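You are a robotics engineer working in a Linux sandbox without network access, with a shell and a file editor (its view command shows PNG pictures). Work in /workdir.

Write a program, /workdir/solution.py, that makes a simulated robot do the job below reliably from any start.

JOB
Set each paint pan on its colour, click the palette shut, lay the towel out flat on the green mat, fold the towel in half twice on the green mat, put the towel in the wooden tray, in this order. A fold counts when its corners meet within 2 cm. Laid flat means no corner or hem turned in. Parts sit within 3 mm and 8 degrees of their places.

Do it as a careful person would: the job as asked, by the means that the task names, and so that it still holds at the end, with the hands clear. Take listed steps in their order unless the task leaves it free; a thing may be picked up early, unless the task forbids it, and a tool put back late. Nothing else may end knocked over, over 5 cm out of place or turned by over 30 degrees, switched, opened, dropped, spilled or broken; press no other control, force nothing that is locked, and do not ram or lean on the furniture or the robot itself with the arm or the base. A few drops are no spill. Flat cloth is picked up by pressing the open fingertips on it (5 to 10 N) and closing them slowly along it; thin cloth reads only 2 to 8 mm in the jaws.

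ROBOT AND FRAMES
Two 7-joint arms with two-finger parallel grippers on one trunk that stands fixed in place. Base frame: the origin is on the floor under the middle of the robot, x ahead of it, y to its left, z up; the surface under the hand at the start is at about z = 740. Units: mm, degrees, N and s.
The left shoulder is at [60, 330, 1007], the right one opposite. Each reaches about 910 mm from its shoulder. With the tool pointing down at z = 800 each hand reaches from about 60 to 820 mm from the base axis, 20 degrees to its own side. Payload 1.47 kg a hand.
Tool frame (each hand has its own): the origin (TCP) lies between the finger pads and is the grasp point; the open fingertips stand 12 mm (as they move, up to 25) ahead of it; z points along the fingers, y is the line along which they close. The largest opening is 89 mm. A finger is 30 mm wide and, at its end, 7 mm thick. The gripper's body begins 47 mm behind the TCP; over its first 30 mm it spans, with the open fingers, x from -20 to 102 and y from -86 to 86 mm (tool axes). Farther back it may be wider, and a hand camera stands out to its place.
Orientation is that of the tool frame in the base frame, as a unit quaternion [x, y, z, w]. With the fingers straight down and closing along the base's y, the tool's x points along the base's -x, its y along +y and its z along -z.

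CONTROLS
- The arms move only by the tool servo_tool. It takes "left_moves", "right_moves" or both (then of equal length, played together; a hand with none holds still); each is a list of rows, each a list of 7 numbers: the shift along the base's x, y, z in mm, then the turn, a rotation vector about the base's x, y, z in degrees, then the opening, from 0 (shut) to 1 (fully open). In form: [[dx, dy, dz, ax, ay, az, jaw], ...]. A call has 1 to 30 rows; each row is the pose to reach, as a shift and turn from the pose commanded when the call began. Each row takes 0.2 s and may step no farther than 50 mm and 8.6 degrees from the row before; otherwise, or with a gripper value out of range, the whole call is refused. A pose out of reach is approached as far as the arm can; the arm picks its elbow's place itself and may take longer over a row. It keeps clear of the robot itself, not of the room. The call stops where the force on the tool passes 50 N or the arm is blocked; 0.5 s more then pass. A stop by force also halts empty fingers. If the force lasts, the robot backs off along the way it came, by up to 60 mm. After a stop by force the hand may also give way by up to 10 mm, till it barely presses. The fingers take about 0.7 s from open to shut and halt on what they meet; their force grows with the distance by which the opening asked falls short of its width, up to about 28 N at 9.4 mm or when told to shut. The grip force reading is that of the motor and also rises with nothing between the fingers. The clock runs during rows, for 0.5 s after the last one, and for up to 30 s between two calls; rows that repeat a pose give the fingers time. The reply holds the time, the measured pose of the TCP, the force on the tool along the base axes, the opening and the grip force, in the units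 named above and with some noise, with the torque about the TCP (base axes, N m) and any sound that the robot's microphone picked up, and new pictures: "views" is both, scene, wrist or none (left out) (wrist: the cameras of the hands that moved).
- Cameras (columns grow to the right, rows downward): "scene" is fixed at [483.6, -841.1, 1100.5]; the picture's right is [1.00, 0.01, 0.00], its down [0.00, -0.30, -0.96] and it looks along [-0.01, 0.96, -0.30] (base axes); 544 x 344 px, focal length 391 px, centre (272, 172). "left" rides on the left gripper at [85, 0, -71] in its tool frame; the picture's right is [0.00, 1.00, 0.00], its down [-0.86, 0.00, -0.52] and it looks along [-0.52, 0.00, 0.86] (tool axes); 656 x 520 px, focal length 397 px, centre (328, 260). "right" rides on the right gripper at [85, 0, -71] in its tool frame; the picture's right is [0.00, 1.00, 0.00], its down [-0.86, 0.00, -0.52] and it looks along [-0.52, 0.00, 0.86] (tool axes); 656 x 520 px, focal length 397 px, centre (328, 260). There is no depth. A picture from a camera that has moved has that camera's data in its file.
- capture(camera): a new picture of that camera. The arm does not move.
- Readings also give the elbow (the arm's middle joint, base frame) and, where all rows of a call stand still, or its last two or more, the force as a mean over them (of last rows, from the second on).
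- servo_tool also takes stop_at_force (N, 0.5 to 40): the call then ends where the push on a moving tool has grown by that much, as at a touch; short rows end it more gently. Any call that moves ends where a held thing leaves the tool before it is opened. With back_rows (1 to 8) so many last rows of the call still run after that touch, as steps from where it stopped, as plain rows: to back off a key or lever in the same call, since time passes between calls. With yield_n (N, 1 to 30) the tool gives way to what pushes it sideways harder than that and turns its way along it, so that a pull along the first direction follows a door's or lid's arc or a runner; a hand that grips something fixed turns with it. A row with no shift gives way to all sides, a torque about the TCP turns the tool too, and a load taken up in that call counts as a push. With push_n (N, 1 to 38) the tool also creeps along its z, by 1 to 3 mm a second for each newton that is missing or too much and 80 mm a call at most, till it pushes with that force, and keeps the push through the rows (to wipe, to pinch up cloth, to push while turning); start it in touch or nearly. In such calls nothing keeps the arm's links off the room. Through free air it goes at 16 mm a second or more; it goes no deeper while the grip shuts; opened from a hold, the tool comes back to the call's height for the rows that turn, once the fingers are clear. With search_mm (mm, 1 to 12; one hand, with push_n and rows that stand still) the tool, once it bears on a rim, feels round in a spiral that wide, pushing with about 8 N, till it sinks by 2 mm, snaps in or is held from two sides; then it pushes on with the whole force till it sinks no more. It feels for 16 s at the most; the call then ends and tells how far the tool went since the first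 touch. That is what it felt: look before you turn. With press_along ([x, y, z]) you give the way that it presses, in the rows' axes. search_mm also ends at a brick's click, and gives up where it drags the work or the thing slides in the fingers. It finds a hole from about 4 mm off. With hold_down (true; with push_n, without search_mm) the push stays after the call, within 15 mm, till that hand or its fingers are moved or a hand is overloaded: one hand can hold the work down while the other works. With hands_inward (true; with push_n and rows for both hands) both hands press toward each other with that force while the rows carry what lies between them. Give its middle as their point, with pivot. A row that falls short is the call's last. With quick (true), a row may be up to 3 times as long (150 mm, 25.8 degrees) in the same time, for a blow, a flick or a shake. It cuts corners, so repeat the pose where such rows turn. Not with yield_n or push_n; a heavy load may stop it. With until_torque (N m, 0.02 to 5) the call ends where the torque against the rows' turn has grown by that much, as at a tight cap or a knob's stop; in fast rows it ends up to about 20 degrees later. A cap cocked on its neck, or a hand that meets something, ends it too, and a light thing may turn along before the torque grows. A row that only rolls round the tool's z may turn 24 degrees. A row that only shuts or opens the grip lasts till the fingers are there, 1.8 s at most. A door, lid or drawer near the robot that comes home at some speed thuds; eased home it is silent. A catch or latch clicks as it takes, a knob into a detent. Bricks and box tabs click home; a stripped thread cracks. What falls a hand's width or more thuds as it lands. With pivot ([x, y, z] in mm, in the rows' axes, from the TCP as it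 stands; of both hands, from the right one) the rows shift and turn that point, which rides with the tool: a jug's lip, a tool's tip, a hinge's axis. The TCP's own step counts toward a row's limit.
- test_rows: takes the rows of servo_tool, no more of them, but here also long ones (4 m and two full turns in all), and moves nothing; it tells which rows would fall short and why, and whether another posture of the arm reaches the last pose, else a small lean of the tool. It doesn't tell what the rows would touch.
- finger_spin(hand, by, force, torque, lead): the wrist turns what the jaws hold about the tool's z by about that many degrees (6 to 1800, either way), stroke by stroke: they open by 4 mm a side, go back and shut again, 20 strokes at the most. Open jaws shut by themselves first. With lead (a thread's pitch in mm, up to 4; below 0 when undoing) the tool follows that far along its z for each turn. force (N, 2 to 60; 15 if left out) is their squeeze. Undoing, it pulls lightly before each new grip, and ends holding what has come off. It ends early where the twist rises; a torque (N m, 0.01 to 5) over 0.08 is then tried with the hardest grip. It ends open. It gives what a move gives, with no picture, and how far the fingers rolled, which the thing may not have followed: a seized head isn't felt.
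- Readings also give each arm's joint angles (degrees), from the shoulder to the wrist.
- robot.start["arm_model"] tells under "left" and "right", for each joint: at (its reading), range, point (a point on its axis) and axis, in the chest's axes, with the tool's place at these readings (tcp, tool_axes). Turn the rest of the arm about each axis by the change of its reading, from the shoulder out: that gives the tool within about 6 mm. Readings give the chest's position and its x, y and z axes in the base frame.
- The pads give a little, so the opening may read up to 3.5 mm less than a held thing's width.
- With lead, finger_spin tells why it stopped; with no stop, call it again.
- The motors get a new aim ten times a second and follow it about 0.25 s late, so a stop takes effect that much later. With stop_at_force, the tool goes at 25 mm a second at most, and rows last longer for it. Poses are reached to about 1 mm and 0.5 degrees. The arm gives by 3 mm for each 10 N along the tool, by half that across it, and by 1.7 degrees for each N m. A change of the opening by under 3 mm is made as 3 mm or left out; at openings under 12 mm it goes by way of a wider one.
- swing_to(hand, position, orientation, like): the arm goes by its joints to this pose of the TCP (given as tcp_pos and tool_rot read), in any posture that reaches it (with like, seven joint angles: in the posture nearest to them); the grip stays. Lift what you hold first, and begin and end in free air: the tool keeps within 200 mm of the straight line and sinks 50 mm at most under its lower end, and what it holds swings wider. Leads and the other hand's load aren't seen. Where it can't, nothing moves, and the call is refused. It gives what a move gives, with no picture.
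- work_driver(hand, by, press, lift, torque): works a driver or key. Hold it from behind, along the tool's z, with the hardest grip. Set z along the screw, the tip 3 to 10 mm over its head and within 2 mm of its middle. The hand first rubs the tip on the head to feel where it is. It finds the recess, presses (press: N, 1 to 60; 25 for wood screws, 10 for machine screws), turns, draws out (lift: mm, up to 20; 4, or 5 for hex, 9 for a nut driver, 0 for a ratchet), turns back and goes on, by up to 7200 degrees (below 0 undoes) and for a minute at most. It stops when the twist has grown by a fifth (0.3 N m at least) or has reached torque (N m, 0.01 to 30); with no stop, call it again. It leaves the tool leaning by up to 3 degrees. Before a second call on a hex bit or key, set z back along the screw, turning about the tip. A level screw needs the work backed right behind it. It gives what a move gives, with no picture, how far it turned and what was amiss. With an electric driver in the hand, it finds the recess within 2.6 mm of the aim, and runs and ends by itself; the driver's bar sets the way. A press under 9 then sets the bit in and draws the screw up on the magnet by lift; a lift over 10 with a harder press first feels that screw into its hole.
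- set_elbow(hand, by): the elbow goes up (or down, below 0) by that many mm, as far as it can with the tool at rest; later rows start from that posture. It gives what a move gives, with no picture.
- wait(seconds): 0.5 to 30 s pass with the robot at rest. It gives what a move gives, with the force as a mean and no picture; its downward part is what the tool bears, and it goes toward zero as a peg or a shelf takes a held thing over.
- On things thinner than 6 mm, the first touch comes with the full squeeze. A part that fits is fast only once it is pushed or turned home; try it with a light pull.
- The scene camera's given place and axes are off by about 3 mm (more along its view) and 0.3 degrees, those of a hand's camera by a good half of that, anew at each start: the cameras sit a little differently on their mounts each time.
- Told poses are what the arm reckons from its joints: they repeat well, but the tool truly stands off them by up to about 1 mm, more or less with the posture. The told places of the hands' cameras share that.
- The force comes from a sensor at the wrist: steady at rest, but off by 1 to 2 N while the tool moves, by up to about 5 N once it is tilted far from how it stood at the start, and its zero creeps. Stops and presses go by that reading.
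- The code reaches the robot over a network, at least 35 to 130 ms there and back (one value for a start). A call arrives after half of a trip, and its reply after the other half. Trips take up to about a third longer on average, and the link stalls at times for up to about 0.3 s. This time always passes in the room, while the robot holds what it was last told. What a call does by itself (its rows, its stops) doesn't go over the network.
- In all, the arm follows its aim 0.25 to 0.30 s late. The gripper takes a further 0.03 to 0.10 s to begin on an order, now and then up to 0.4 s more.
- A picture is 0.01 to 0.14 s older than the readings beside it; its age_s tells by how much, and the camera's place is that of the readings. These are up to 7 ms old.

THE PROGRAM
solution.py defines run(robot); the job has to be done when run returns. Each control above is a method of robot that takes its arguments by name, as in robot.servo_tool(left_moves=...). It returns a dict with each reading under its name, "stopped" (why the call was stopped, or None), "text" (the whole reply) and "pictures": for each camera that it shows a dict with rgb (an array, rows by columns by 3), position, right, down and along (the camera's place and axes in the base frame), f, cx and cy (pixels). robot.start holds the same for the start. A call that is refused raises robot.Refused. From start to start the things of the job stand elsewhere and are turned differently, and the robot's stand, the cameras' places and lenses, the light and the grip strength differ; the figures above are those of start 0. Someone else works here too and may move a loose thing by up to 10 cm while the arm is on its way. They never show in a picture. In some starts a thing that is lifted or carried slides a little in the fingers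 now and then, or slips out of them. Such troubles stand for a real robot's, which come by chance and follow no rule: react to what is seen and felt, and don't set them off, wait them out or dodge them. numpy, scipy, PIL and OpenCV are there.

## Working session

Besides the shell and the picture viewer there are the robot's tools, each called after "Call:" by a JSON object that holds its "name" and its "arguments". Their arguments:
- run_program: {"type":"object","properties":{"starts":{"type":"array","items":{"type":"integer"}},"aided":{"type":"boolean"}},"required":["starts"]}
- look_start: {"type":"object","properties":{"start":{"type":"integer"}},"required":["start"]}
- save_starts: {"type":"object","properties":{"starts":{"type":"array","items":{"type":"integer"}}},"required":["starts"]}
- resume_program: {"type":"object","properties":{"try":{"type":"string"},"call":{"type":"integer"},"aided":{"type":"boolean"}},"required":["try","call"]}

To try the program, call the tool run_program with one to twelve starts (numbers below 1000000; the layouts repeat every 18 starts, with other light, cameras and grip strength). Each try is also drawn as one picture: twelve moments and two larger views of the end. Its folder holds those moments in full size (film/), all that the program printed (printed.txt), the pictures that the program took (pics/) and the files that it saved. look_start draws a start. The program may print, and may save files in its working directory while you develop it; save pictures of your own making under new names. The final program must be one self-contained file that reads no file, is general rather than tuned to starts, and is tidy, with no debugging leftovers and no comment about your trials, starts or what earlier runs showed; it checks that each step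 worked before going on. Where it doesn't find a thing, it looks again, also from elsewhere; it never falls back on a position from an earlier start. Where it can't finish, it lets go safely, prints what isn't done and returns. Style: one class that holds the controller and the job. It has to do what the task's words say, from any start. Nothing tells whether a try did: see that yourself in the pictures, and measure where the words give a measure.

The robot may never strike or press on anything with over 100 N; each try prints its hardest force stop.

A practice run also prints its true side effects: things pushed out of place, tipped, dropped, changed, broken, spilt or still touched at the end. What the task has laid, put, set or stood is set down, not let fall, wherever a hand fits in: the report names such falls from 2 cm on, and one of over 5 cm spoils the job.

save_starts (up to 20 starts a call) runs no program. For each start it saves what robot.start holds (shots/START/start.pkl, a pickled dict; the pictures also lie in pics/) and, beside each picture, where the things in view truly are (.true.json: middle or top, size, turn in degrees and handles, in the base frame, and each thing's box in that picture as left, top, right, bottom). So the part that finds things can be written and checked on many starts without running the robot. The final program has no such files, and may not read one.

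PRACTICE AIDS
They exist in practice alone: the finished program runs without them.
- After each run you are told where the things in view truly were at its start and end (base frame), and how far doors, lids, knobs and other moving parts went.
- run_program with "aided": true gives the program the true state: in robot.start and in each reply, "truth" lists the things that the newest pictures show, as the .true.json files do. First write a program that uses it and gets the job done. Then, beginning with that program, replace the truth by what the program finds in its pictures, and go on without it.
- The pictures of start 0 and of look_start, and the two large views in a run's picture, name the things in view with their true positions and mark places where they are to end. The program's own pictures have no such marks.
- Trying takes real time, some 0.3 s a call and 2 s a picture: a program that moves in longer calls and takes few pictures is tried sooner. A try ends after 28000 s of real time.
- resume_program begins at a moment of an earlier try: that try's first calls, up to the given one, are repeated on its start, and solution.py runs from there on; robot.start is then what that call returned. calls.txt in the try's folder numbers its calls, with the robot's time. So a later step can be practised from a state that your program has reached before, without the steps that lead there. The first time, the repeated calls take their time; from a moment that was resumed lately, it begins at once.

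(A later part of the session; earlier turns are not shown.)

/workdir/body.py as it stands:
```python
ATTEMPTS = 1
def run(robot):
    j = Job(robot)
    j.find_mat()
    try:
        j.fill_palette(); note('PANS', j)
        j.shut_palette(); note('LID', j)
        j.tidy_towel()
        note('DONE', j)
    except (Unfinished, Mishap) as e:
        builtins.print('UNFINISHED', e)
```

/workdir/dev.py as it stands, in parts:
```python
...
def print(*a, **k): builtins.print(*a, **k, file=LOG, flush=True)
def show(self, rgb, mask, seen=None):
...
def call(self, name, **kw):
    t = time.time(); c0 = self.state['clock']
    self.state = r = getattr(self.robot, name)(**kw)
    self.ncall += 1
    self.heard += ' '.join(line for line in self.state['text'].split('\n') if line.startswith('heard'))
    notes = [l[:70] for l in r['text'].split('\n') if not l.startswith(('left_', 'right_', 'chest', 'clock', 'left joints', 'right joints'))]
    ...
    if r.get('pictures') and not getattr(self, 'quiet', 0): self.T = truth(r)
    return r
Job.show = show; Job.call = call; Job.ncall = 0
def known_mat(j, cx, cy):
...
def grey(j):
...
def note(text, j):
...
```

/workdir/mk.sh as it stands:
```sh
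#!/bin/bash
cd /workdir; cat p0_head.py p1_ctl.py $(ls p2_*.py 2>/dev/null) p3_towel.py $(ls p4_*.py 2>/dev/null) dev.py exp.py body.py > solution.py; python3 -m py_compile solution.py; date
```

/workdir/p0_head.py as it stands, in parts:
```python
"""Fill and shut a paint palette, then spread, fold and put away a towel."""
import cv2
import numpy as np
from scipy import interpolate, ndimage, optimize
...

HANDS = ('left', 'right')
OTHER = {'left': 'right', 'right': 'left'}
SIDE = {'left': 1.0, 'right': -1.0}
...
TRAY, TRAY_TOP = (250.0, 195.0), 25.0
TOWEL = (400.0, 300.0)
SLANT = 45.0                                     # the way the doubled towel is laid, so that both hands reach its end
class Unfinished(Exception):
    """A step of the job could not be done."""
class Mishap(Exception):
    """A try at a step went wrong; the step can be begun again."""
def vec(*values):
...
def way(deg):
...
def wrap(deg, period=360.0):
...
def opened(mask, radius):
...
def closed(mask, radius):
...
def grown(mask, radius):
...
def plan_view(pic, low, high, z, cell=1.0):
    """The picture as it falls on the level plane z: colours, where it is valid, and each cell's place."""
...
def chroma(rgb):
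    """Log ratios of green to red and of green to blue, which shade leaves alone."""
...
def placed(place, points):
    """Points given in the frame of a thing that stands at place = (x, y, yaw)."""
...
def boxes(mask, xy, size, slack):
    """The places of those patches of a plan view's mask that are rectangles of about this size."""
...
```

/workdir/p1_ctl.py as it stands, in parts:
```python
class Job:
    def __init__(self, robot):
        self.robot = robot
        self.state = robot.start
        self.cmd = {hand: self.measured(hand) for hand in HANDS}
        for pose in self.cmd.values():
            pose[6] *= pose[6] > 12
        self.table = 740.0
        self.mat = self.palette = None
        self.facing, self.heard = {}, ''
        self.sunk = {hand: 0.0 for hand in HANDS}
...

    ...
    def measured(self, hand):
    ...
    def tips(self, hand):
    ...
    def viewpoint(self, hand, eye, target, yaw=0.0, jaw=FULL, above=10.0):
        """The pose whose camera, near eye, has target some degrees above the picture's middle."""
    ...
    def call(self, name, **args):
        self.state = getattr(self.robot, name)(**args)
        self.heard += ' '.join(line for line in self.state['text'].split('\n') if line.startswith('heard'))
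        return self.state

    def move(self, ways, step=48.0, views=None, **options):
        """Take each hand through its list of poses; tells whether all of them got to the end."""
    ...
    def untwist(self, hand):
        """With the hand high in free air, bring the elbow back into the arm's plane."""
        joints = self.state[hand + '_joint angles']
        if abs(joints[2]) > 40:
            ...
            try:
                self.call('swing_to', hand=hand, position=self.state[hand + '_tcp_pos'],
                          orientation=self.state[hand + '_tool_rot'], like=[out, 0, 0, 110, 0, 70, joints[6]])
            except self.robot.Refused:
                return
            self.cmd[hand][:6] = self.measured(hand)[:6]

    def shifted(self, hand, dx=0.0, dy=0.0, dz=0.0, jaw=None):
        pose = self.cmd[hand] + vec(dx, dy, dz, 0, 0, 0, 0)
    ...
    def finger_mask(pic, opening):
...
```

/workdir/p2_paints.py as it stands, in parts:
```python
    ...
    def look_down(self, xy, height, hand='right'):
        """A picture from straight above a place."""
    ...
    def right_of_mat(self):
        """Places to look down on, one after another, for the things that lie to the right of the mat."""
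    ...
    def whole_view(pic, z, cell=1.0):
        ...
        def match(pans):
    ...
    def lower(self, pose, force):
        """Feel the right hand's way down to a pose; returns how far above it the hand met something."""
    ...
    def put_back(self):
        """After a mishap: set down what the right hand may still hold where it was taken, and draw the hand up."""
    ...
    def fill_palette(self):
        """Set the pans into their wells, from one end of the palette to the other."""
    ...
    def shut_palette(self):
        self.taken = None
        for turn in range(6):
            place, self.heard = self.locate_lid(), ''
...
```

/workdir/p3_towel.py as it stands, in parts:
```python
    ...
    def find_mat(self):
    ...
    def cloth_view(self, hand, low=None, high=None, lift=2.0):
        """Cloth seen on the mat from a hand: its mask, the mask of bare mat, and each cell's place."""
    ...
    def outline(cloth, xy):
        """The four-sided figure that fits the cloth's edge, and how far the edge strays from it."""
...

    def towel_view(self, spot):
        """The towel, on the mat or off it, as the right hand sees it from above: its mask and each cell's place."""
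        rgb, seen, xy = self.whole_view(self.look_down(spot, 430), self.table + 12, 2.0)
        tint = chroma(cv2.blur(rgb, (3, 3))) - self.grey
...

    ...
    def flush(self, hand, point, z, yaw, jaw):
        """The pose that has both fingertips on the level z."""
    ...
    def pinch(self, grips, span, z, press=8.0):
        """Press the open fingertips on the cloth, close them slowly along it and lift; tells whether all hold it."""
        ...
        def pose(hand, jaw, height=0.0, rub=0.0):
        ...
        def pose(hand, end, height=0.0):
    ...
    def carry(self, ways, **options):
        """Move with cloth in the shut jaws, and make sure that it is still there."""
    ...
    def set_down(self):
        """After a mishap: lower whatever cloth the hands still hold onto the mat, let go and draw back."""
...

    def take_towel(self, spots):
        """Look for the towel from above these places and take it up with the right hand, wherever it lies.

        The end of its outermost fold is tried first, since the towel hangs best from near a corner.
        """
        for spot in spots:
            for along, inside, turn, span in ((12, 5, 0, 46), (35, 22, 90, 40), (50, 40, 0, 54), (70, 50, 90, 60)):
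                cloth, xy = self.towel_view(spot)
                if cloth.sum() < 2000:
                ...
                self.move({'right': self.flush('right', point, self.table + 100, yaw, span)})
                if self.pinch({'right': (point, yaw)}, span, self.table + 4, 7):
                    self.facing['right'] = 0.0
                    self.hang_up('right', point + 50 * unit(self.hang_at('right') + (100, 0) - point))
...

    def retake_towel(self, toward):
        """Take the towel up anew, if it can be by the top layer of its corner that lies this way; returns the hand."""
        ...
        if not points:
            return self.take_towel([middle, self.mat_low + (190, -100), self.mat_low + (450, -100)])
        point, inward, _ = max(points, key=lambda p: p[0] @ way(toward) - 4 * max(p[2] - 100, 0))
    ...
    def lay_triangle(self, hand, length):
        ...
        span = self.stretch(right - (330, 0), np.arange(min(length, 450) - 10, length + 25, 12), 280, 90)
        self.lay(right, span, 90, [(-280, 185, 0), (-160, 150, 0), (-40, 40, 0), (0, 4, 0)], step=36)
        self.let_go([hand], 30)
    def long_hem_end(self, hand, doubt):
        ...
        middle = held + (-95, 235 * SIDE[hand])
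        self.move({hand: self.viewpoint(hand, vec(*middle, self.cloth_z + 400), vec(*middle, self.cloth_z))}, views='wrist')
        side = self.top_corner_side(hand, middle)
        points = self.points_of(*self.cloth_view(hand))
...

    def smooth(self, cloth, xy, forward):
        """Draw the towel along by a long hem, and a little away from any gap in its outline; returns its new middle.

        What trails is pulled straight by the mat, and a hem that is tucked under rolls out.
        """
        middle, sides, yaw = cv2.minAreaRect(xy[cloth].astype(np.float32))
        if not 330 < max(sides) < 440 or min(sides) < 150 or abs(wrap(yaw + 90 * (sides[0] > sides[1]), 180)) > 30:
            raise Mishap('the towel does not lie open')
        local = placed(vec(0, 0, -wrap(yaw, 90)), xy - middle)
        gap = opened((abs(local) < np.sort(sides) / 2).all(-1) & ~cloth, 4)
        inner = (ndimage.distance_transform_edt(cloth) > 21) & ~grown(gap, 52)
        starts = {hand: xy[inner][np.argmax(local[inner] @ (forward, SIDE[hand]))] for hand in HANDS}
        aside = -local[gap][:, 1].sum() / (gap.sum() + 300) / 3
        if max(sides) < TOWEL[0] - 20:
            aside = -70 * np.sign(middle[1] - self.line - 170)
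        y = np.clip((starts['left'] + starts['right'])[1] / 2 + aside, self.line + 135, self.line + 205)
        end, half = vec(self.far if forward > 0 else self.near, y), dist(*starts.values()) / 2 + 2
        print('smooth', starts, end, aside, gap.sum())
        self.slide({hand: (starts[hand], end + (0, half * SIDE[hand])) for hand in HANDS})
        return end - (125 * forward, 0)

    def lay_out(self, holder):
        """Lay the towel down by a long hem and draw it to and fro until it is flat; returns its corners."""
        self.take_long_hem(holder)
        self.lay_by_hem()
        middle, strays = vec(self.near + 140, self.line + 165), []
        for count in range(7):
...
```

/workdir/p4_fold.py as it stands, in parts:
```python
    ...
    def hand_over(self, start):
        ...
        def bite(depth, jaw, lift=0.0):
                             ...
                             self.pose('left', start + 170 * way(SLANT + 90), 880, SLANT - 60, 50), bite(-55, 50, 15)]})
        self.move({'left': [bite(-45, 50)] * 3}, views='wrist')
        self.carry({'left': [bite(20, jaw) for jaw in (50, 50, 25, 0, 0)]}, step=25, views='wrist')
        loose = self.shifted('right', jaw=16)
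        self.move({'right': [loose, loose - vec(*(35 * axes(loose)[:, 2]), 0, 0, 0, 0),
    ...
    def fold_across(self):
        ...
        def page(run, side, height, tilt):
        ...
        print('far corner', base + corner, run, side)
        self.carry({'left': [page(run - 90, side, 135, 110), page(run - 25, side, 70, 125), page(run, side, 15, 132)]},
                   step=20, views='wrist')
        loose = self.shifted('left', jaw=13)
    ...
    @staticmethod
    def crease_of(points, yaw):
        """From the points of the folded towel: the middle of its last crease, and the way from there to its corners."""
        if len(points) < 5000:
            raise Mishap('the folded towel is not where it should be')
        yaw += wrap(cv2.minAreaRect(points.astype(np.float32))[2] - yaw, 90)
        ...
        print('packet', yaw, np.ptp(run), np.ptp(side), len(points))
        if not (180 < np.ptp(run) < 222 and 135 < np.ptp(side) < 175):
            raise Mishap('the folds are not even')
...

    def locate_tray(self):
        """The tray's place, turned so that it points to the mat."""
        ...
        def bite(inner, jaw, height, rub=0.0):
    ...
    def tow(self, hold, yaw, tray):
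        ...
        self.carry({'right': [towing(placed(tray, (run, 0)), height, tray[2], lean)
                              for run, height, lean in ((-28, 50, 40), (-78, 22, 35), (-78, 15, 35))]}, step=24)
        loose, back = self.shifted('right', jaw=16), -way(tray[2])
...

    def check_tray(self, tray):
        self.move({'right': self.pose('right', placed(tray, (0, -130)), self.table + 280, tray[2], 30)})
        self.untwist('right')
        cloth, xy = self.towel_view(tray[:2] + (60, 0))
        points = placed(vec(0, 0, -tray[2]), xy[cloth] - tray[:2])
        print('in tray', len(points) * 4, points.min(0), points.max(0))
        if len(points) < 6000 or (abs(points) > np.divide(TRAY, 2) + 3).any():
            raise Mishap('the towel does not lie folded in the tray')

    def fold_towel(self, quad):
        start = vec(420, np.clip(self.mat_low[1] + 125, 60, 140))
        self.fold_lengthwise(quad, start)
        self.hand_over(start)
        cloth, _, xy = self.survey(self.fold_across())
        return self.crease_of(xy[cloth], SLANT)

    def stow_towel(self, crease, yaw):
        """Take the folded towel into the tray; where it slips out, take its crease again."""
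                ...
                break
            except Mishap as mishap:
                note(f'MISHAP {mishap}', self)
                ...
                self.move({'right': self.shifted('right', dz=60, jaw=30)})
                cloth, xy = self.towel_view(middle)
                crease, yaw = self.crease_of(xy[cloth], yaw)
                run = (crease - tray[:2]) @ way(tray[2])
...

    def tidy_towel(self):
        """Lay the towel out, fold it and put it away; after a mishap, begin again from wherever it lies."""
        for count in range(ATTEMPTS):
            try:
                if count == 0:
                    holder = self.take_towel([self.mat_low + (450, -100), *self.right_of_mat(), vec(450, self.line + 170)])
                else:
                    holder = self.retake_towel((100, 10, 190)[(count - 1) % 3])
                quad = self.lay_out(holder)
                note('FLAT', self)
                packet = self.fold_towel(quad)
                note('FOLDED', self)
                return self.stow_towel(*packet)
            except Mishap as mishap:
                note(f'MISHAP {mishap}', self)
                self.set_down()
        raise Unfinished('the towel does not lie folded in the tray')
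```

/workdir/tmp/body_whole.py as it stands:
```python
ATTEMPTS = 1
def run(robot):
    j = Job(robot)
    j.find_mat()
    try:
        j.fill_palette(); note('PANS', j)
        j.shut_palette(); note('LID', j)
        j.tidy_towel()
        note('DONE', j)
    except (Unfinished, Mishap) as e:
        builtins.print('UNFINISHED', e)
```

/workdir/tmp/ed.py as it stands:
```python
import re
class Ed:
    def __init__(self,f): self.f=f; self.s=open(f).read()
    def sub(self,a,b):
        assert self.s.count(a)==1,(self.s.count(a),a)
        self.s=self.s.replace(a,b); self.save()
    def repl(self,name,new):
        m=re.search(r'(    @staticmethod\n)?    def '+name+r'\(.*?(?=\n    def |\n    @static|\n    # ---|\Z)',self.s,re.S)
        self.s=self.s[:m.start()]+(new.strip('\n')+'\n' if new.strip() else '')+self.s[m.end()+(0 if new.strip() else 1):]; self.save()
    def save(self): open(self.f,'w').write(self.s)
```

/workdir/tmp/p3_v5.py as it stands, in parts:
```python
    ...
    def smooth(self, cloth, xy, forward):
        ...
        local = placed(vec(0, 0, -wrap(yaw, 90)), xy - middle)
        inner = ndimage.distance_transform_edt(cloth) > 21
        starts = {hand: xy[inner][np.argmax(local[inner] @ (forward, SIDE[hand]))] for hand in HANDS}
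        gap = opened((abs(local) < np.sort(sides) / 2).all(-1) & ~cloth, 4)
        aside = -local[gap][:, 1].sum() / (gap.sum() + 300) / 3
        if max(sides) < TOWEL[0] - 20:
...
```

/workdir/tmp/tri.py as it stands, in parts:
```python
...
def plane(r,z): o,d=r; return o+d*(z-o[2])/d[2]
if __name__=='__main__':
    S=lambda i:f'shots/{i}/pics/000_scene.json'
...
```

```bash
cd /workdir && python3 - <<'EOF'
import sys; sys.path.insert(0,'tmp')
from ed import Ed
e = Ed('p3_towel.py')
e.sub("[(-280, 185, 0), (-160, 150, 0), (-40, 40, 0), (0, 4, 0)], step=36)", "[(-280, 185, 0), (-160, 150, 0), (-40, 42, 0), (-12, 17, 0), (0, 5, 0)],\n                 step=[36, 36, 36, 20, 9])")
e.sub("""        self.move({hand: self.viewpoint(hand, vec(*middle, self.cloth_z + 400), vec(*middle, self.cloth_z))}, views='wrist')
""", """        eye = vec(middle[0], min(middle[1], 245), self.cloth_z + 400)
        self.move({hand: self.viewpoint(hand, eye, vec(*middle, self.cloth_z))}, views='wrist')
""")
e.sub("""        inner = (ndimage.distance_transform_edt(cloth) > 21) & ~grown(gap, 52)
        starts = {hand: xy[inner][np.argmax(local[inner] @ (forward, SIDE[hand]))] for hand in HANDS}
""", """        inner = ndimage.distance_transform_edt(cloth) > 21
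        tucked = grown(gap, 52)[inner]
        starts = {hand: xy[inner][np.argmax(local[inner] @ (forward, SIDE[hand]) - 100 * tucked)] for hand in HANDS}
""")
e.sub("    def take_towel(self, spots):", "    def take_towel(self, spots, unsure=False):")
e.sub("""        The end of its outermost fold is tried first, since the towel hangs best from near a corner.
""", """        The end of its outermost fold is tried first, since the towel hangs best from near a corner.
        Where it is unsure what lies underneath, the height is felt.
""")
e.sub("""                if self.pinch({'right': (point, yaw)}, span, self.table + 4, 7):
""", """                z = self.table + 4
                if unsure:
                    z += self.lower(self.flush('right', point, z, yaw, span), 6)
                if self.pinch({'right': (point, yaw)}, span, z, 7):
""")
e.sub("self.mat_low + (190, -100), self.mat_low + (450, -100)])", "self.mat_low + (190, -100), self.mat_low + (450, -100)], True)")

e = Ed('p4_fold.py')
e.sub("""        self.move({'left': [bite(-45, 50)] * 3}, views='wrist')
        self.carry({'left': [bite(20, jaw) for jaw in (50, 50, 25, 0, 0)]}, step=25, views='wrist')
""", """        self.move({'left': [bite(-45, 50)] * 3})
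        self.carry({'left': [bite(20, jaw) for jaw in (50, 50, 25, 0, 0)]}, step=25)
""")
e.sub("""page(run, side, 15, 132)]},
                   step=20, views='wrist')""", """page(run, side, 15, 132)]},
                   step=20)""")
e.repl('locate_tray', '''    def wood_view(self, pic):
        """Where a picture shows wood at the height of the tray's rim: the mask and each cell's place."""
        rgb, seen, xy = self.whole_view(pic, self.table + TRAY_TOP, 2.0)
        tint = chroma(cv2.blur(rgb, (3, 3))) - self.grey
        wood = closed(opened(seen & (tint[..., 0] < -0.1) & (tint[..., 1] > 0.08), 1), 3)
        self.show(rgb, wood, seen)
        return wood, xy

    def locate_tray(self):
        """The tray's place, turned so that it points to the mat."""
        for spot in [self.mat_low + (190, -150)] + self.right_of_mat():
            wood, xy = self.wood_view(self.look_down(spot, 430))
            for place in boxes(opened(wood, 5), xy, TRAY, 22):
                print('tray', place)
                return vec(*place[:2], 90 + wrap(place[2] - 90, 180))
        raise Unfinished('the tray was not found')
''')
e.repl('check_tray', '''    def check_tray(self, tray):
        """Make sure that the tray is still there and that the folded towel lies within its rim."""
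        self.move({'right': self.pose('right', placed(tray, (0, -130)), self.table + 280, tray[2], 30)})
        self.untwist('right')
        pic = self.look_down(tray[:2] + (60, 0), 430)
        cloth, wood = (placed(vec(0, 0, -tray[2]), xy[mask] - tray[:2])
                       for mask, xy in (self.towel_view(pic), self.wood_view(pic)))
        wood = wood[(abs(wood) < np.divide(TRAY, 2) + 25).all(1)]
        print('in tray', len(cloth), cloth.min(0), cloth.max(0), len(wood), np.percentile(wood, (0.5, 99.5), axis=0))
        if len(cloth) < 5000 or len(wood) < 500:
            raise Mishap('the towel does not lie folded in the tray')
        low, high = np.percentile(wood, (0.5, 99.5), axis=0)
        if (cloth < low - 3).any() or (cloth > high + 3).any():
            raise Mishap('the towel lies over the rim of the tray')
''')
e.sub("cloth, xy = self.towel_view(middle)", "cloth, xy = self.towel_view(self.look_down(middle, 430))")
e.repl('tidy_towel', '''    def tidy_towel(self):
        """Lay the towel out, fold it and put it away; after a mishap, begin again from wherever it lies."""
        for count in range(ATTEMPTS):
            try:
                if count == 0:
                    holder = self.take_towel([self.mat_low + (450, -100), *self.right_of_mat(), vec(450, self.line + 170)])
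                else:
                    holder = self.retake_towel((100, 10, 190)[(count - 1) % 3])
                quad = self.lay_out(holder)
                note('FLAT', self)
                self.done = 3
                packet = self.fold_towel(quad)
                note('FOLDED', self)
                self.done = 4
                return self.stow_towel(*packet)
            except Mishap as mishap:
                note(f'MISHAP {mishap}', self)
                self.done, trouble = 2, mishap
                self.set_down()
        raise Unfinished(trouble)

    # ------------------------------------------------------------------ the whole job

    def work(self):
        """Take the steps in their order; where one cannot be done, let go and tell what is left."""
        try:
            self.find_mat()
            self.fill_palette()
            self.done = 1
            self.shut_palette()
            self.done = 2
            self.tidy_towel()
        except Exception as trouble:
            say(f'Stopped: {trouble}. Not done: {"; ".join(STEPS[self.done:])}.')
            with suppress(Mishap):
                self.put_back() if self.done < 2 else self.set_down()
''')
e = Ed('p3_towel.py')
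e.sub('''    def towel_view(self, spot):
        """The towel, on the mat or off it, as the right hand sees it from above: its mask and each cell's place."""
        rgb, seen, xy = self.whole_view(self.look_down(spot, 430), self.table + 12, 2.0)''', '''    def towel_view(self, pic):
        """The towel, on the mat or off it, in a picture from above: its mask and each cell's place."""
        rgb, seen, xy = self.whole_view(pic, self.table + 12, 2.0)''')
e.sub("cloth, xy = self.towel_view(spot)", "cloth, xy = self.towel_view(self.look_down(spot, 430))")
e = Ed('p0_head.py')
e.sub("import cv2\n", "from contextlib import suppress\n\nimport cv2\n")
e.sub("HANDS = ('left', 'right')\n", """STEPS = ('set each pan on its colour', 'click the palette shut', 'lay the towel out flat', 'fold it twice',
         'put it in the tray')
HANDS = ('left', 'right')
""")
e = Ed('p1_ctl.py')
e.sub("        self.mat = self.palette = None\n", "        self.done = 0\n        self.mat = self.palette = self.marks = self.white = self.grey = None\n")
e.sub("""        self.state = getattr(self.robot, name)(**args)
""", """        try:
            self.state = getattr(self.robot, name)(**args)
        except self.robot.Refused as refusal:
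            raise Mishap(f'a move was refused: {refusal}') from None
""")
e.sub("""            try:
                self.call('swing_to', hand=hand, position=self.state[hand + '_tcp_pos'],
                          orientation=self.state[hand + '_tool_rot'], like=[out, 0, 0, 110, 0, 70, joints[6]])
            except self.robot.Refused:
                return
            self.cmd[hand][:6] = self.measured(hand)[:6]
""", """            with suppress(Mishap):
                self.call('swing_to', hand=hand, position=self.state[hand + '_tcp_pos'],
                          orientation=self.state[hand + '_tool_rot'], like=[out, 0, 0, 110, 0, 70, joints[6]])
                self.cmd[hand][:6] = self.measured(hand)[:6]
""")
e = Ed('dev.py')
e.sub("""    self.state = r = getattr(self.robot, name)(**kw)
""", """    try: self.state = r = getattr(self.robot, name)(**kw)
    except self.robot.Refused as refusal:
        print('REFUSED', name, refusal); self.ncall += 0
        raise Mishap(f'a move was refused: {refusal}') from None
""")
e.sub("Job.show = show;", "def say(t):\n    import traceback; builtins.print(t); print(t, traceback.format_exc())\nJob.show = show;")
EOF
cat > mkfinal.py <<'EOF'
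import re
src = ''.join(open(f).read() for f in ('p0_head.py', 'p1_ctl.py', 'p2_paints.py', 'p3_towel.py', 'p4_fold.py'))
src = src.replace('\nclass Job:', '\n\n\nclass Job:').replace('\n\n\n\nclass Job:', '\n\n\nclass Job:')
lines = [l for l in src.split('\n') if not re.match(r'\s*(print|note|self\.show|self\.show_tips)\(', l)]
src = '\n'.join(lines).replace(' say(', ' print(').replace('range(ATTEMPTS)', 'range(6)')
out = src.split('\n')
for k, l in enumerate(out):
    if l.strip() == 'except Mishap as mishap:':
        body = []
        for m in out[k + 1:]:
            if m.strip() and len(m) - len(m.lstrip()) <= len(l) - len(l.lstrip()): break
            body.append(m)
        if 'mishap' not in ' '.join(body): out[k] = l.replace(' as mishap', '')
src = '\n'.join(out).rstrip('\n') + '\n\n\ndef run(robot):\n    Job(robot).work()\n'
src = re.sub(r'\n(\n    # -----)', r'\n\1', src)
src = re.sub(r'([^\n])\n(    # -----)', r'\1\n\n\2', src)
open('final.py', 'w').write(src)
compile(src, 'final.py', 'exec')
print(len(out), 'lines;', [k + 1 for k, l in enumerate(src.split('\n')) if len(l) > 124])
EOF
python3 mkfinal.py; python3 -m pyflakes final.py 2>&1 | head; ls runs/082_start35/pics | tail -5
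```

```text
1469 lines; [381, 382, 906, 992, 1089, 1164, 1173]
python3.13: No module named pyflakes
255_right.png
256_right.json
256_right.png
266_right.json
266_right.png
```

```bash
cd /workdir && cat > tmp/t_tray.py <<'EOF'
import sys, json, glob, numpy as np, cv2
sys.path.insert(0, '/workdir')
import final as F
from final import *
def load(f, opening=88.8):
    d = json.load(open(f.replace('.png', '.json')))
    d = d.get('camera', d) if 'position' not in d else d
    pic = {k: np.array(d[k], float) for k in ('position', 'right', 'down', 'along')}
    pic.update(f=d['f'], cx=d['cx'], cy=d['cy'], rgb=cv2.imread(f)[:, :, ::-1].copy())
    pic['clear'] = Job.finger_mask(pic, opening)
    return pic
def job(cx, cy):
    j = Job.__new__(Job); j.table = 740.0; j.cloth_z = 742.0
    j.mat = np.array([[-1, -1], [-1, 1], [1, 1], [1, -1]]) * 300.0 + (cx, cy); j.mat_low, j.mat_high = j.mat.min(0), j.mat.max(0)
    return j
if __name__ == '__main__':
  for r, m in (('082_start19', (540, 255)), ('082_start24', (540, 205)), ('082_start32', (540, 155)), ('082_start35', (490, 405)), ('078_start11', (490, 205)), ('069_start13', (490, 305))):
    f = sorted(glob.glob(f'runs/{r}/pics/*_right.png'))[-1]
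    pic = load(f); j = job(*m)
    t = chroma(pic['rgb'][pic['clear']]); j.grey = np.median(t[(abs(t) < 0.2).all(1)], axis=0)
    tray = vec(m[0] - 172, m[1] - 455, 90)
    cloth, wood = (placed(vec(0, 0, -tray[2]), xy[mask] - tray[:2]) for mask, xy in (j.towel_view(pic), j.wood_view(pic)))
    wood = wood[(abs(wood) < np.divide(TRAY, 2) + 25).all(1)]
    print(r, j.grey.round(3), len(cloth), cloth.min(0).round(), cloth.max(0).round(), len(wood), np.percentile(wood, (0.5, 99.5), axis=0).round().tolist())
EOF
cat runs/082_start35/pics/266_right.json | head -c 600; echo; python3 tmp/t_tray.py
```

```text
{"position": [373.9, -52.7, 1171.4], "right": [0.0033, -1.0, -0.0029], "down": [-1.0, -0.0033, -0.0007], "along": [0.0007, 0.0029, -1.0], "f": 397.0, "cx": 328.0, "cy": 260.0, "age_s": 0.118}
082_start19 [ 0.   -0.04] 6245 [-100.  -66.] [86. 74.] 5042 [[-127.0, -98.0], [123.0, 98.0]]
082_start24 [ 0.    -0.029] 7155 [-98. -82.] [94. 84.] 4894 [[-128.0, -98.0], [124.0, 96.0]]
082_start32 [ 0.049 -0.041] 5711 [-95. -69.] [93. 79.] 3997 [[-123.0, -94.0], [123.0, 96.0]]
082_start35 [ 0.    -0.033] 6403 [-100.  -52.] [92. 92.] 4620 [[-126.0, -93.0], [122.0, 99.0]]
078_start11 [-0.033 -0.019] 6577 [-108.  -73.] [78. 91.] 4530 [[-131.0, -95.0], [119.0, 99.0]]
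069_start13 [ 0.029 -0.026] 6328 [-98. -59.] [86. 91.] 4592 [[-125.0, -93.0], [125.0, 99.0]]
```

```bash
cd /workdir && python3 tmp/mo.py tmp/m.png 4 1 $(for s in 19 24 32 35; do ls runs/082_start$s/v*.png | tail -1; done)
```

```text
(no output)
```

View /workdir/tmp/m.png

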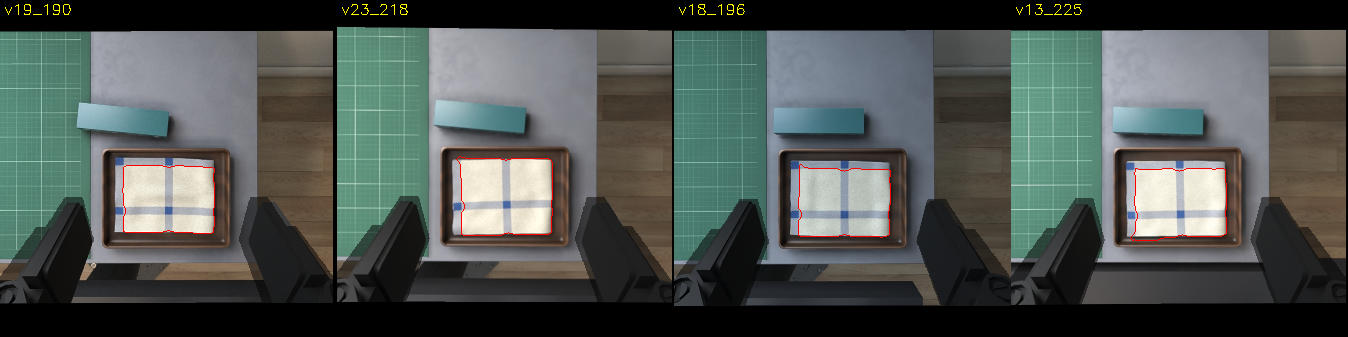

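```bash
cd /workdir && python3 - <<'EOF'
import sys; sys.path.insert(0,'tmp')
from ed import Ed
e = Ed('p4_fold.py')
e.sub("if len(cloth) < 5000 or len(wood) < 500:", "if len(cloth) < 3500 or len(wood) < 500:")
e.sub("if (cloth < low - 3).any() or (cloth > high + 3).any():", "if ((cloth < low - 3) | (cloth > high + 3)).any(1).mean() > 0.01:")
e.sub("((-28, 50, 40), (-78, 22, 35), (-78, 15, 35))", "((-30, 50, 40), (-81, 22, 35), (-81, 15, 35))")
e.sub("def crease_of(points, yaw):", "def crease_of(points, yaw, slack):")
e.sub("if len(points) < 5000:\n            raise Mishap('the folded", "if len(points) < 3500:\n            raise Mishap('the folded")
e.sub("if not (180 < np.ptp(run) < 222 and 135 < np.ptp(side) < 175):", "if max(abs(vec(np.ptp(run), np.ptp(side)) - np.divide(TOWEL, 2) - 4)) > slack:")
e.sub("self.crease_of(xy[cloth], SLANT)", "self.crease_of(xy[cloth], SLANT, 16)")
e.sub("self.crease_of(xy[cloth], yaw)", "self.crease_of(xy[cloth], yaw, 35)")
EOF
cat > body.py <<'EOF'
ATTEMPTS = 1
def run(robot):
    j = Job(robot); self = j
    known_mat(j, 490, 205); j.grey = vec(-0.026, -0.028)
    yaw = 46.85
    crease = vec(451.1, 160.7) - 3.5 * way(yaw)
    try:
        if 'truth' in robot.start:
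            quad = j.lay_out(j.retake_towel(100)); note('FLAT', j)
        else:
            play, drops = j.play, [7, 6]
            def slipping(part, **options):
                poses = part.get('right', [])
                if drops and len(poses) > 9 and poses[-1][6] == 0 and poses[-1][2] > 790:
                    k = drops.pop(0)
                    play({'right': poses[:k]})
                    play({'right': [j.shifted('right', jaw=14)] * 2})
                    play({'right': [j.shifted('right', dz=25, jaw=14)]})
                    play({'right': [j.shifted('right', jaw=0)] * 2})
                    builtins.print('dropped at', j.tips('right').round())
                    return False
                return play(part, **options)
            j.play = slipping
            j.stow_towel(crease, yaw); note('DONE', j)
    except (Unfinished, Mishap) as e:
        builtins.print('UNFINISHED', e)
EOF
./mk.sh
```

```text
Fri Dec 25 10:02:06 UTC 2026
```

Call:
{"name": "resume_program", "arguments": {"try": "069_start11", "call": 122, "aided": true}}

```text
start 11: the program ran to its end; ended at 458 s after 60 calls; force stops 0; side effects: none; picture: runs/083_start11/film.png
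truly, at the start (base frame, mm): pocket palette middle [465.0, -210.0, 745.0], turned -90.0 degrees; paint pan middle [527.0, -108.0, 747.0], turned -81.0 degrees; paint pan middle [525.0, -167.0, 747.0], turned -105.0 degrees; paint pan middle [534.0, -267.0, 747.0], turned -88.0 degrees; paint pan middle [456.0, -343.0, 747.0], turned -176.0 degrees; paint pan middle [591.0, -148.0, 747.0], turned -103.0 degrees; paint pan middle [613.0, -202.0, 747.0], turned -90.0 degrees; paint pan middle [532.0, -215.0, 747.0], turned -140.0 degrees; palette lid middle [604.0, -334.0, 750.0], turned 9.0 degrees; towel middle [776.0, -204.0, 758.0], its own corners [[776.0, -160.0, 747.0], [831.0, -310.0, 741.0], [779.0, -236.0, 769.0], [701.0, -89.0, 743.0]], 25% lying open; green mat top [490.0, 205.0, 742.0], turned 90.0 degrees; cloth tray top [318.0, -250.0, 745.0], turned -90.0 degrees; wooden tray middle [318.0, -250.0, 752.0], turned -90.0 degrees
truly, at the end (base frame, mm): pocket palette middle [465.0, -210.0, 745.0], turned -90.0 degrees; paint pan middle [527.0, -108.0, 747.0], turned -81.0 degrees; paint pan middle [525.0, -167.0, 747.0], turned -105.0 degrees; paint pan middle [534.0, -267.0, 747.0], turned -88.0 degrees; paint pan middle [456.0, -343.0, 747.0], turned -176.0 degrees; paint pan middle [591.0, -148.0, 747.0], turned -103.0 degrees; paint pan middle [613.0, -202.0, 747.0], turned -90.0 degrees; paint pan middle [532.0, -215.0, 747.0], turned -140.0 degrees; palette lid middle [604.0, -334.0, 750.0], turned 9.0 degrees; towel middle [617.0, 172.0, 744.0], its own corners [[512.0, 397.0, 743.0], [442.0, 14.0, 755.0], [723.0, -49.0, 743.0], [730.0, 314.0, 743.0]], 97% lying open; green mat top [490.0, 205.0, 742.0], turned 90.0 degrees; cloth tray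 top [318.0, -250.0, 745.0], turned -90.0 degrees; wooden tray middle [318.0, -250.0, 752.0], turned -90.0 degrees
12 TIP [461. 133. 769.] L 426 tw 0 [207, 92, 339, 208, 406, 152]
14 BITE right 1.7 [207, 92, 339, 208, 406, 152]
20 TRI left top right [(207, 11, 105, 255), (158, -10, 111, 333)] [202, 265, 337, 350, 433, 151]
26 TIP [428. 192. 767.] L 469 tw 0 [144, 291, 234, 366, 486, 164]
28 BITE left 2.4 [144, 291, 234, 366, 486, 164]
36 TRI right top right [(193, 9, 102, 364), (145, -7, 110, 218)] [227, 290, 369, 367, 489, 151]
48 HEM 330 [227, 292, 369, 331, 483, 143]
51 sides [370. 306. 400. 224.] 32 [200, 271, 372, 388, 475, 415]
54 sides [393. 282. 398. 255.] 10 [226, 288, 384, 390, 490, 435]
57 sides [393. 293. 395. 295.] 30 [249, 289, 388, 361, 493, 425]
60 sides [392. 291. 398. 288.] 34 [233, 288, 390, 363, 493, 416]
UNFINISHED the towel does not come to lie flat
```

Call:
{"name": "resume_program", "arguments": {"try": "069_start11", "call": 122, "aided": false}}

```text
start 11: the program ran to its end; ended at 386 s after 30 calls; force stops 0; side effects: none; picture: runs/084_start11/film.png
truly, at the start (base frame, mm): pocket palette middle [465.0, -210.0, 745.0], turned -90.0 degrees; paint pan middle [527.0, -108.0, 747.0], turned -81.0 degrees; paint pan middle [525.0, -167.0, 747.0], turned -105.0 degrees; paint pan middle [534.0, -267.0, 747.0], turned -88.0 degrees; paint pan middle [456.0, -343.0, 747.0], turned -176.0 degrees; paint pan middle [591.0, -148.0, 747.0], turned -103.0 degrees; paint pan middle [613.0, -202.0, 747.0], turned -90.0 degrees; paint pan middle [532.0, -215.0, 747.0], turned -140.0 degrees; palette lid middle [604.0, -334.0, 750.0], turned 9.0 degrees; towel middle [776.0, -204.0, 758.0], its own corners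 [[776.0, -160.0, 747.0], [831.0, -310.0, 741.0], [779.0, -236.0, 769.0], [701.0, -89.0, 743.0]], 25% lying open; green mat top [490.0, 205.0, 742.0], turned 90.0 degrees; cloth tray top [318.0, -250.0, 745.0], turned -90.0 degrees; wooden tray middle [318.0, -250.0, 752.0], turned -90.0 degrees
truly, at the end (base frame, mm): pocket palette middle [465.0, -210.0, 745.0], turned -90.0 degrees; paint pan middle [527.0, -108.0, 747.0], turned -81.0 degrees; paint pan middle [525.0, -167.0, 747.0], turned -105.0 degrees; paint pan middle [534.0, -267.0, 747.0], turned -88.0 degrees; paint pan middle [456.0, -343.0, 747.0], turned -176.0 degrees; paint pan middle [591.0, -148.0, 747.0], turned -103.0 degrees; paint pan middle [613.0, -202.0, 747.0], turned -90.0 degrees; paint pan middle [532.0, -215.0, 747.0], turned -140.0 degrees; palette lid middle [604.0, -334.0, 750.0], turned 9.0 degrees; towel middle [311.0, -248.0, 749.0], its own corners [[236.0, -156.0, 751.0], [245.0, -152.0, 746.0], [246.0, -154.0, 748.0], [238.0, -153.0, 750.0]], 26% lying open; green mat top [490.0, 205.0, 742.0], turned 90.0 degrees; cloth tray top [318.0, -250.0, 745.0], turned -90.0 degrees; wooden tray middle [318.0, -250.0, 752.0], turned -90.0 degrees; folded t-shirt middle [510.0, 662.0, 771.0], turned -89.0 degrees; fabric stamp middle [242.0, 565.0, 766.0], turned -76.0 degrees; stamp holder middle [325.0, 665.0, 750.0], turned -90.0 degrees
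4 CREASE 4.4 27.8 
dropped at [360.  71. 827.]
8 MISHAP the towel slipped out 
14 CREASE 4.8 28.2 
dropped at [305. -28. 827.]
18 MISHAP the towel slipped out 
23 CREASE 4.8 27.7 
30 DONE
```

```bash
cd /workdir; ls -ld --time-style=full-iso runs/08[3-9]*/solution.py runs/08[3-9]*/film.png
```

```text
-rw-r--r-- 1 agent agent 1348709 1970-01-01 00:00:00.000000000 +0000 runs/083_start11/film.png
-rw-r--r-- 1 agent agent   86669 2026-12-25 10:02:28.508508283 +0000 runs/083_start11/solution.py
-rw-r--r-- 1 agent agent 1109909 1970-01-01 00:00:00.000000000 +0000 runs/084_start11/film.png
-rw-r--r-- 1 agent agent   86669 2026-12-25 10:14:15.788049260 +0000 runs/084_start11/solution.py
```

```bash
cd /workdir && python3 tmp/mo.py tmp/m.png 4 0.62 $(ls runs/083_start11/v*.png | tail -4); grep 'smooth\|TOWEL' runs/083_start11/log.txt | tail -9 | cut -c1-170
```

```text
    TOWEL [[614, 458, 769], [426, 141, 753], [661, -28, 743], [470, 285, 743]] 0.55 793.0 [227, 290, 369, 367, 489, 151]
    TOWEL [[614, 458, 769], [373, 179, 751], [584, -23, 743], [467, 287, 743]] 0.6 793.0 [227, 292, 369, 331, 483, 143]
    TOWEL [[305, 368, 747], [280, -3, 749], [548, -40, 743], [504, 346, 743]] 0.85 763.0 [200, 271, 372, 388, 475, 415]
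smooth {'left': array([481., 333.]), 'right': array([528., -20.])} [705. 155.] -21.17551462748798 13107
    TOWEL [[501, 391, 744], [443, 12, 755], [725, -45, 743], [722, 345, 743]] 0.91 760.0 [226, 288, 384, 390, 490, 435]
smooth {'left': array([515., 366.]), 'right': array([467.,  55.])} [312.         198.25858636] -12.24141364187762 8671
    TOWEL [[297, 380, 743], [296, -8, 755], [585, -20, 743], [542, 338, 743]] 0.99 757.0 [249, 289, 388, 361, 493, 425]
smooth {'left': array([496., 352.]), 'right': array([565.,   0.])} [705. 155.] -49.60121863582017 1446
    TOWEL [[512, 397, 743], [442, 14, 755], [723, -49, 743], [730, 314, 743]] 0.97 757.0 [233, 288, 390, 363, 493, 416]
```

View /workdir/tmp/m.png

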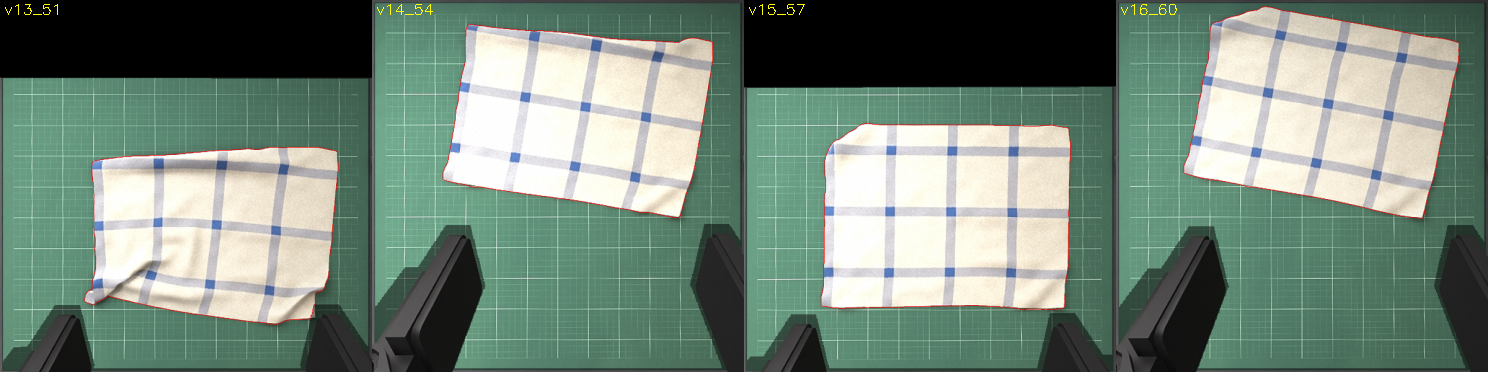

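```bash
cd /workdir && python3 - <<'EOF'
import sys; sys.path.insert(0,'tmp')
from ed import Ed
e = Ed('p3_towel.py')
e.repl('smooth', '''    def smooth(self, cloth, xy, forward):
        """Draw the towel along by a long hem, and a little away from any gap in its outline; returns its new middle.

        What trails is pulled straight by the mat, and a hem that is tucked under rolls out. The fingertips keep
        off places where one may be tucked under, since they would crease it.
        """
        middle, sides, yaw = cv2.minAreaRect(xy[cloth].astype(np.float32))
        if not 330 < max(sides) < 440 or min(sides) < 150 or abs(wrap(yaw + 90 * (sides[0] > sides[1]), 180)) > 30:
            raise Mishap('the towel does not lie open')
        local = placed(vec(0, 0, -wrap(yaw, 90)), xy - middle)
        gap = opened((abs(local) < np.sort(sides) / 2).all(-1) & ~cloth, 4)
        missing = int(np.clip(2 * (TOWEL[1] - 10 - cloth.sum() / max(sides)), 0, 50))
        inner = ndimage.distance_transform_edt(cloth) > 21
        risky = grown(gap, 52) | ~np.roll(inner, -forward * missing, 0)
        pads = {hand: np.argmax(local[inner] @ (forward, SIDE[hand]) - 200 * risky[inner]) for hand in HANDS}
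        aside = -local[gap][:, 1].sum() / (gap.sum() + 300) / 3
        if max(sides) < TOWEL[0] - 20:
            aside = -70 * np.sign(middle[1] - self.line - 170)
        lead = forward * (min(sides) / 2 - 21)
        end = vec((self.far if forward > 0 else self.near) - lead,
                  np.clip(middle[1] + aside, self.line + 135, self.line + 205))
        strokes = {hand: (xy[inner][k], end + local[inner][k] + (0, 2 * SIDE[hand])) for hand, k in pads.items()}
        print('smooth', strokes, aside, gap.sum(), missing)
        self.slide(strokes)
        return end
''')
EOF
cat > tmp/t_smooth.py <<'EOF'
import sys; sys.path.insert(0,'tmp')
from t_tray import *
ims = []
for r, m in (('083_start11', (490, 205)), ('082_start19', (540, 255)), ('082_start24', (540, 205)), ('082_start32', (540, 155)), ('082_start35', (490, 405))):
    j = job(*m); j.line = max(j.mat_low[1] + 85, 20); j.near, j.far = max(j.mat_low[0] + 70, 312), min(j.mat_high[0] - 70, 705)
    n = 0
    for f in sorted(glob.glob(f'runs/{r}/pics/*_left.png')):
        pic = load(f)
        if pic['position'][2] < 1195 or pic['position'][2] > 1230: continue
        j.picture = lambda hand: pic
        cloth, _, xy = j.cloth_view('left')
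        if cloth.sum() < 70000 or j.outline(cloth, xy)[1] < 8 or n > 2: continue
        rgb = plan_view(pic, j.mat_low, j.mat_high, 744)[0]
        im = rgb[:, :, ::-1].astype(np.uint8).copy()
        def slide(strokes):
            for a, b in strokes.values():
                pa, pb = ((p - j.mat_low)[::-1].astype(int) for p in (a, b))
                cv2.line(im, tuple(map(int, pa)), tuple(map(int, pb)), (0, 0, 255), 2); cv2.circle(im, tuple(map(int, pa)), 15, (0, 0, 255), 2)
        j.slide = slide
        j.smooth(cloth, xy, (-1) ** n); n += 1
        ims.append(cv2.resize(im[::-1, ::-1], None, fx=0.45, fy=0.45, interpolation=cv2.INTER_AREA))
while len(ims) % 5: ims.append(0 * ims[0])
cv2.imwrite('tmp/m.png', np.vstack([np.hstack(ims[k:k + 5]) for k in range(0, len(ims), 5)]))
EOF
python3 mkfinal.py; python3 tmp/t_smooth.py
```

```text
1473 lines; [381, 382, 906, 992, 1089, 1164, 1173]
```

View /workdir/tmp/m.png

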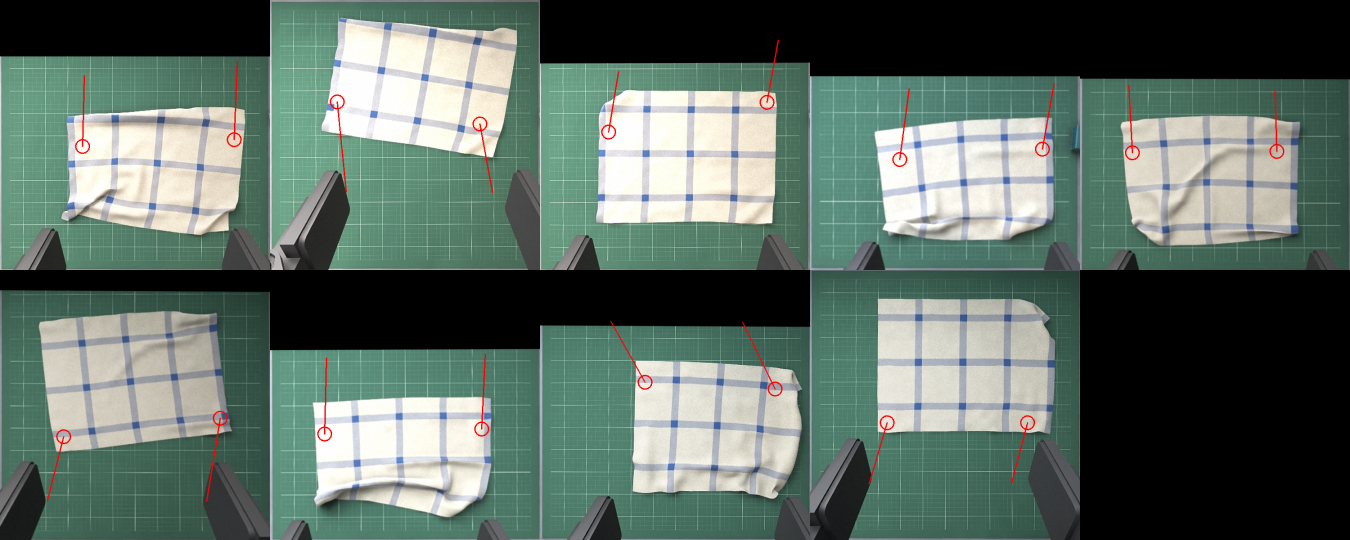

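```bash
cd /workdir && cat > body.py <<'EOF'
ATTEMPTS = 2
def run(robot):
    j = Job(robot)
    j.work()
    note(f'END {j.done}', j)
EOF
cp body.py tmp/body_whole.py; ./mk.sh; mkdir -p tmp/v6 && cp p?_*.py tmp/v6/
```

```text
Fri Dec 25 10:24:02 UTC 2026
```

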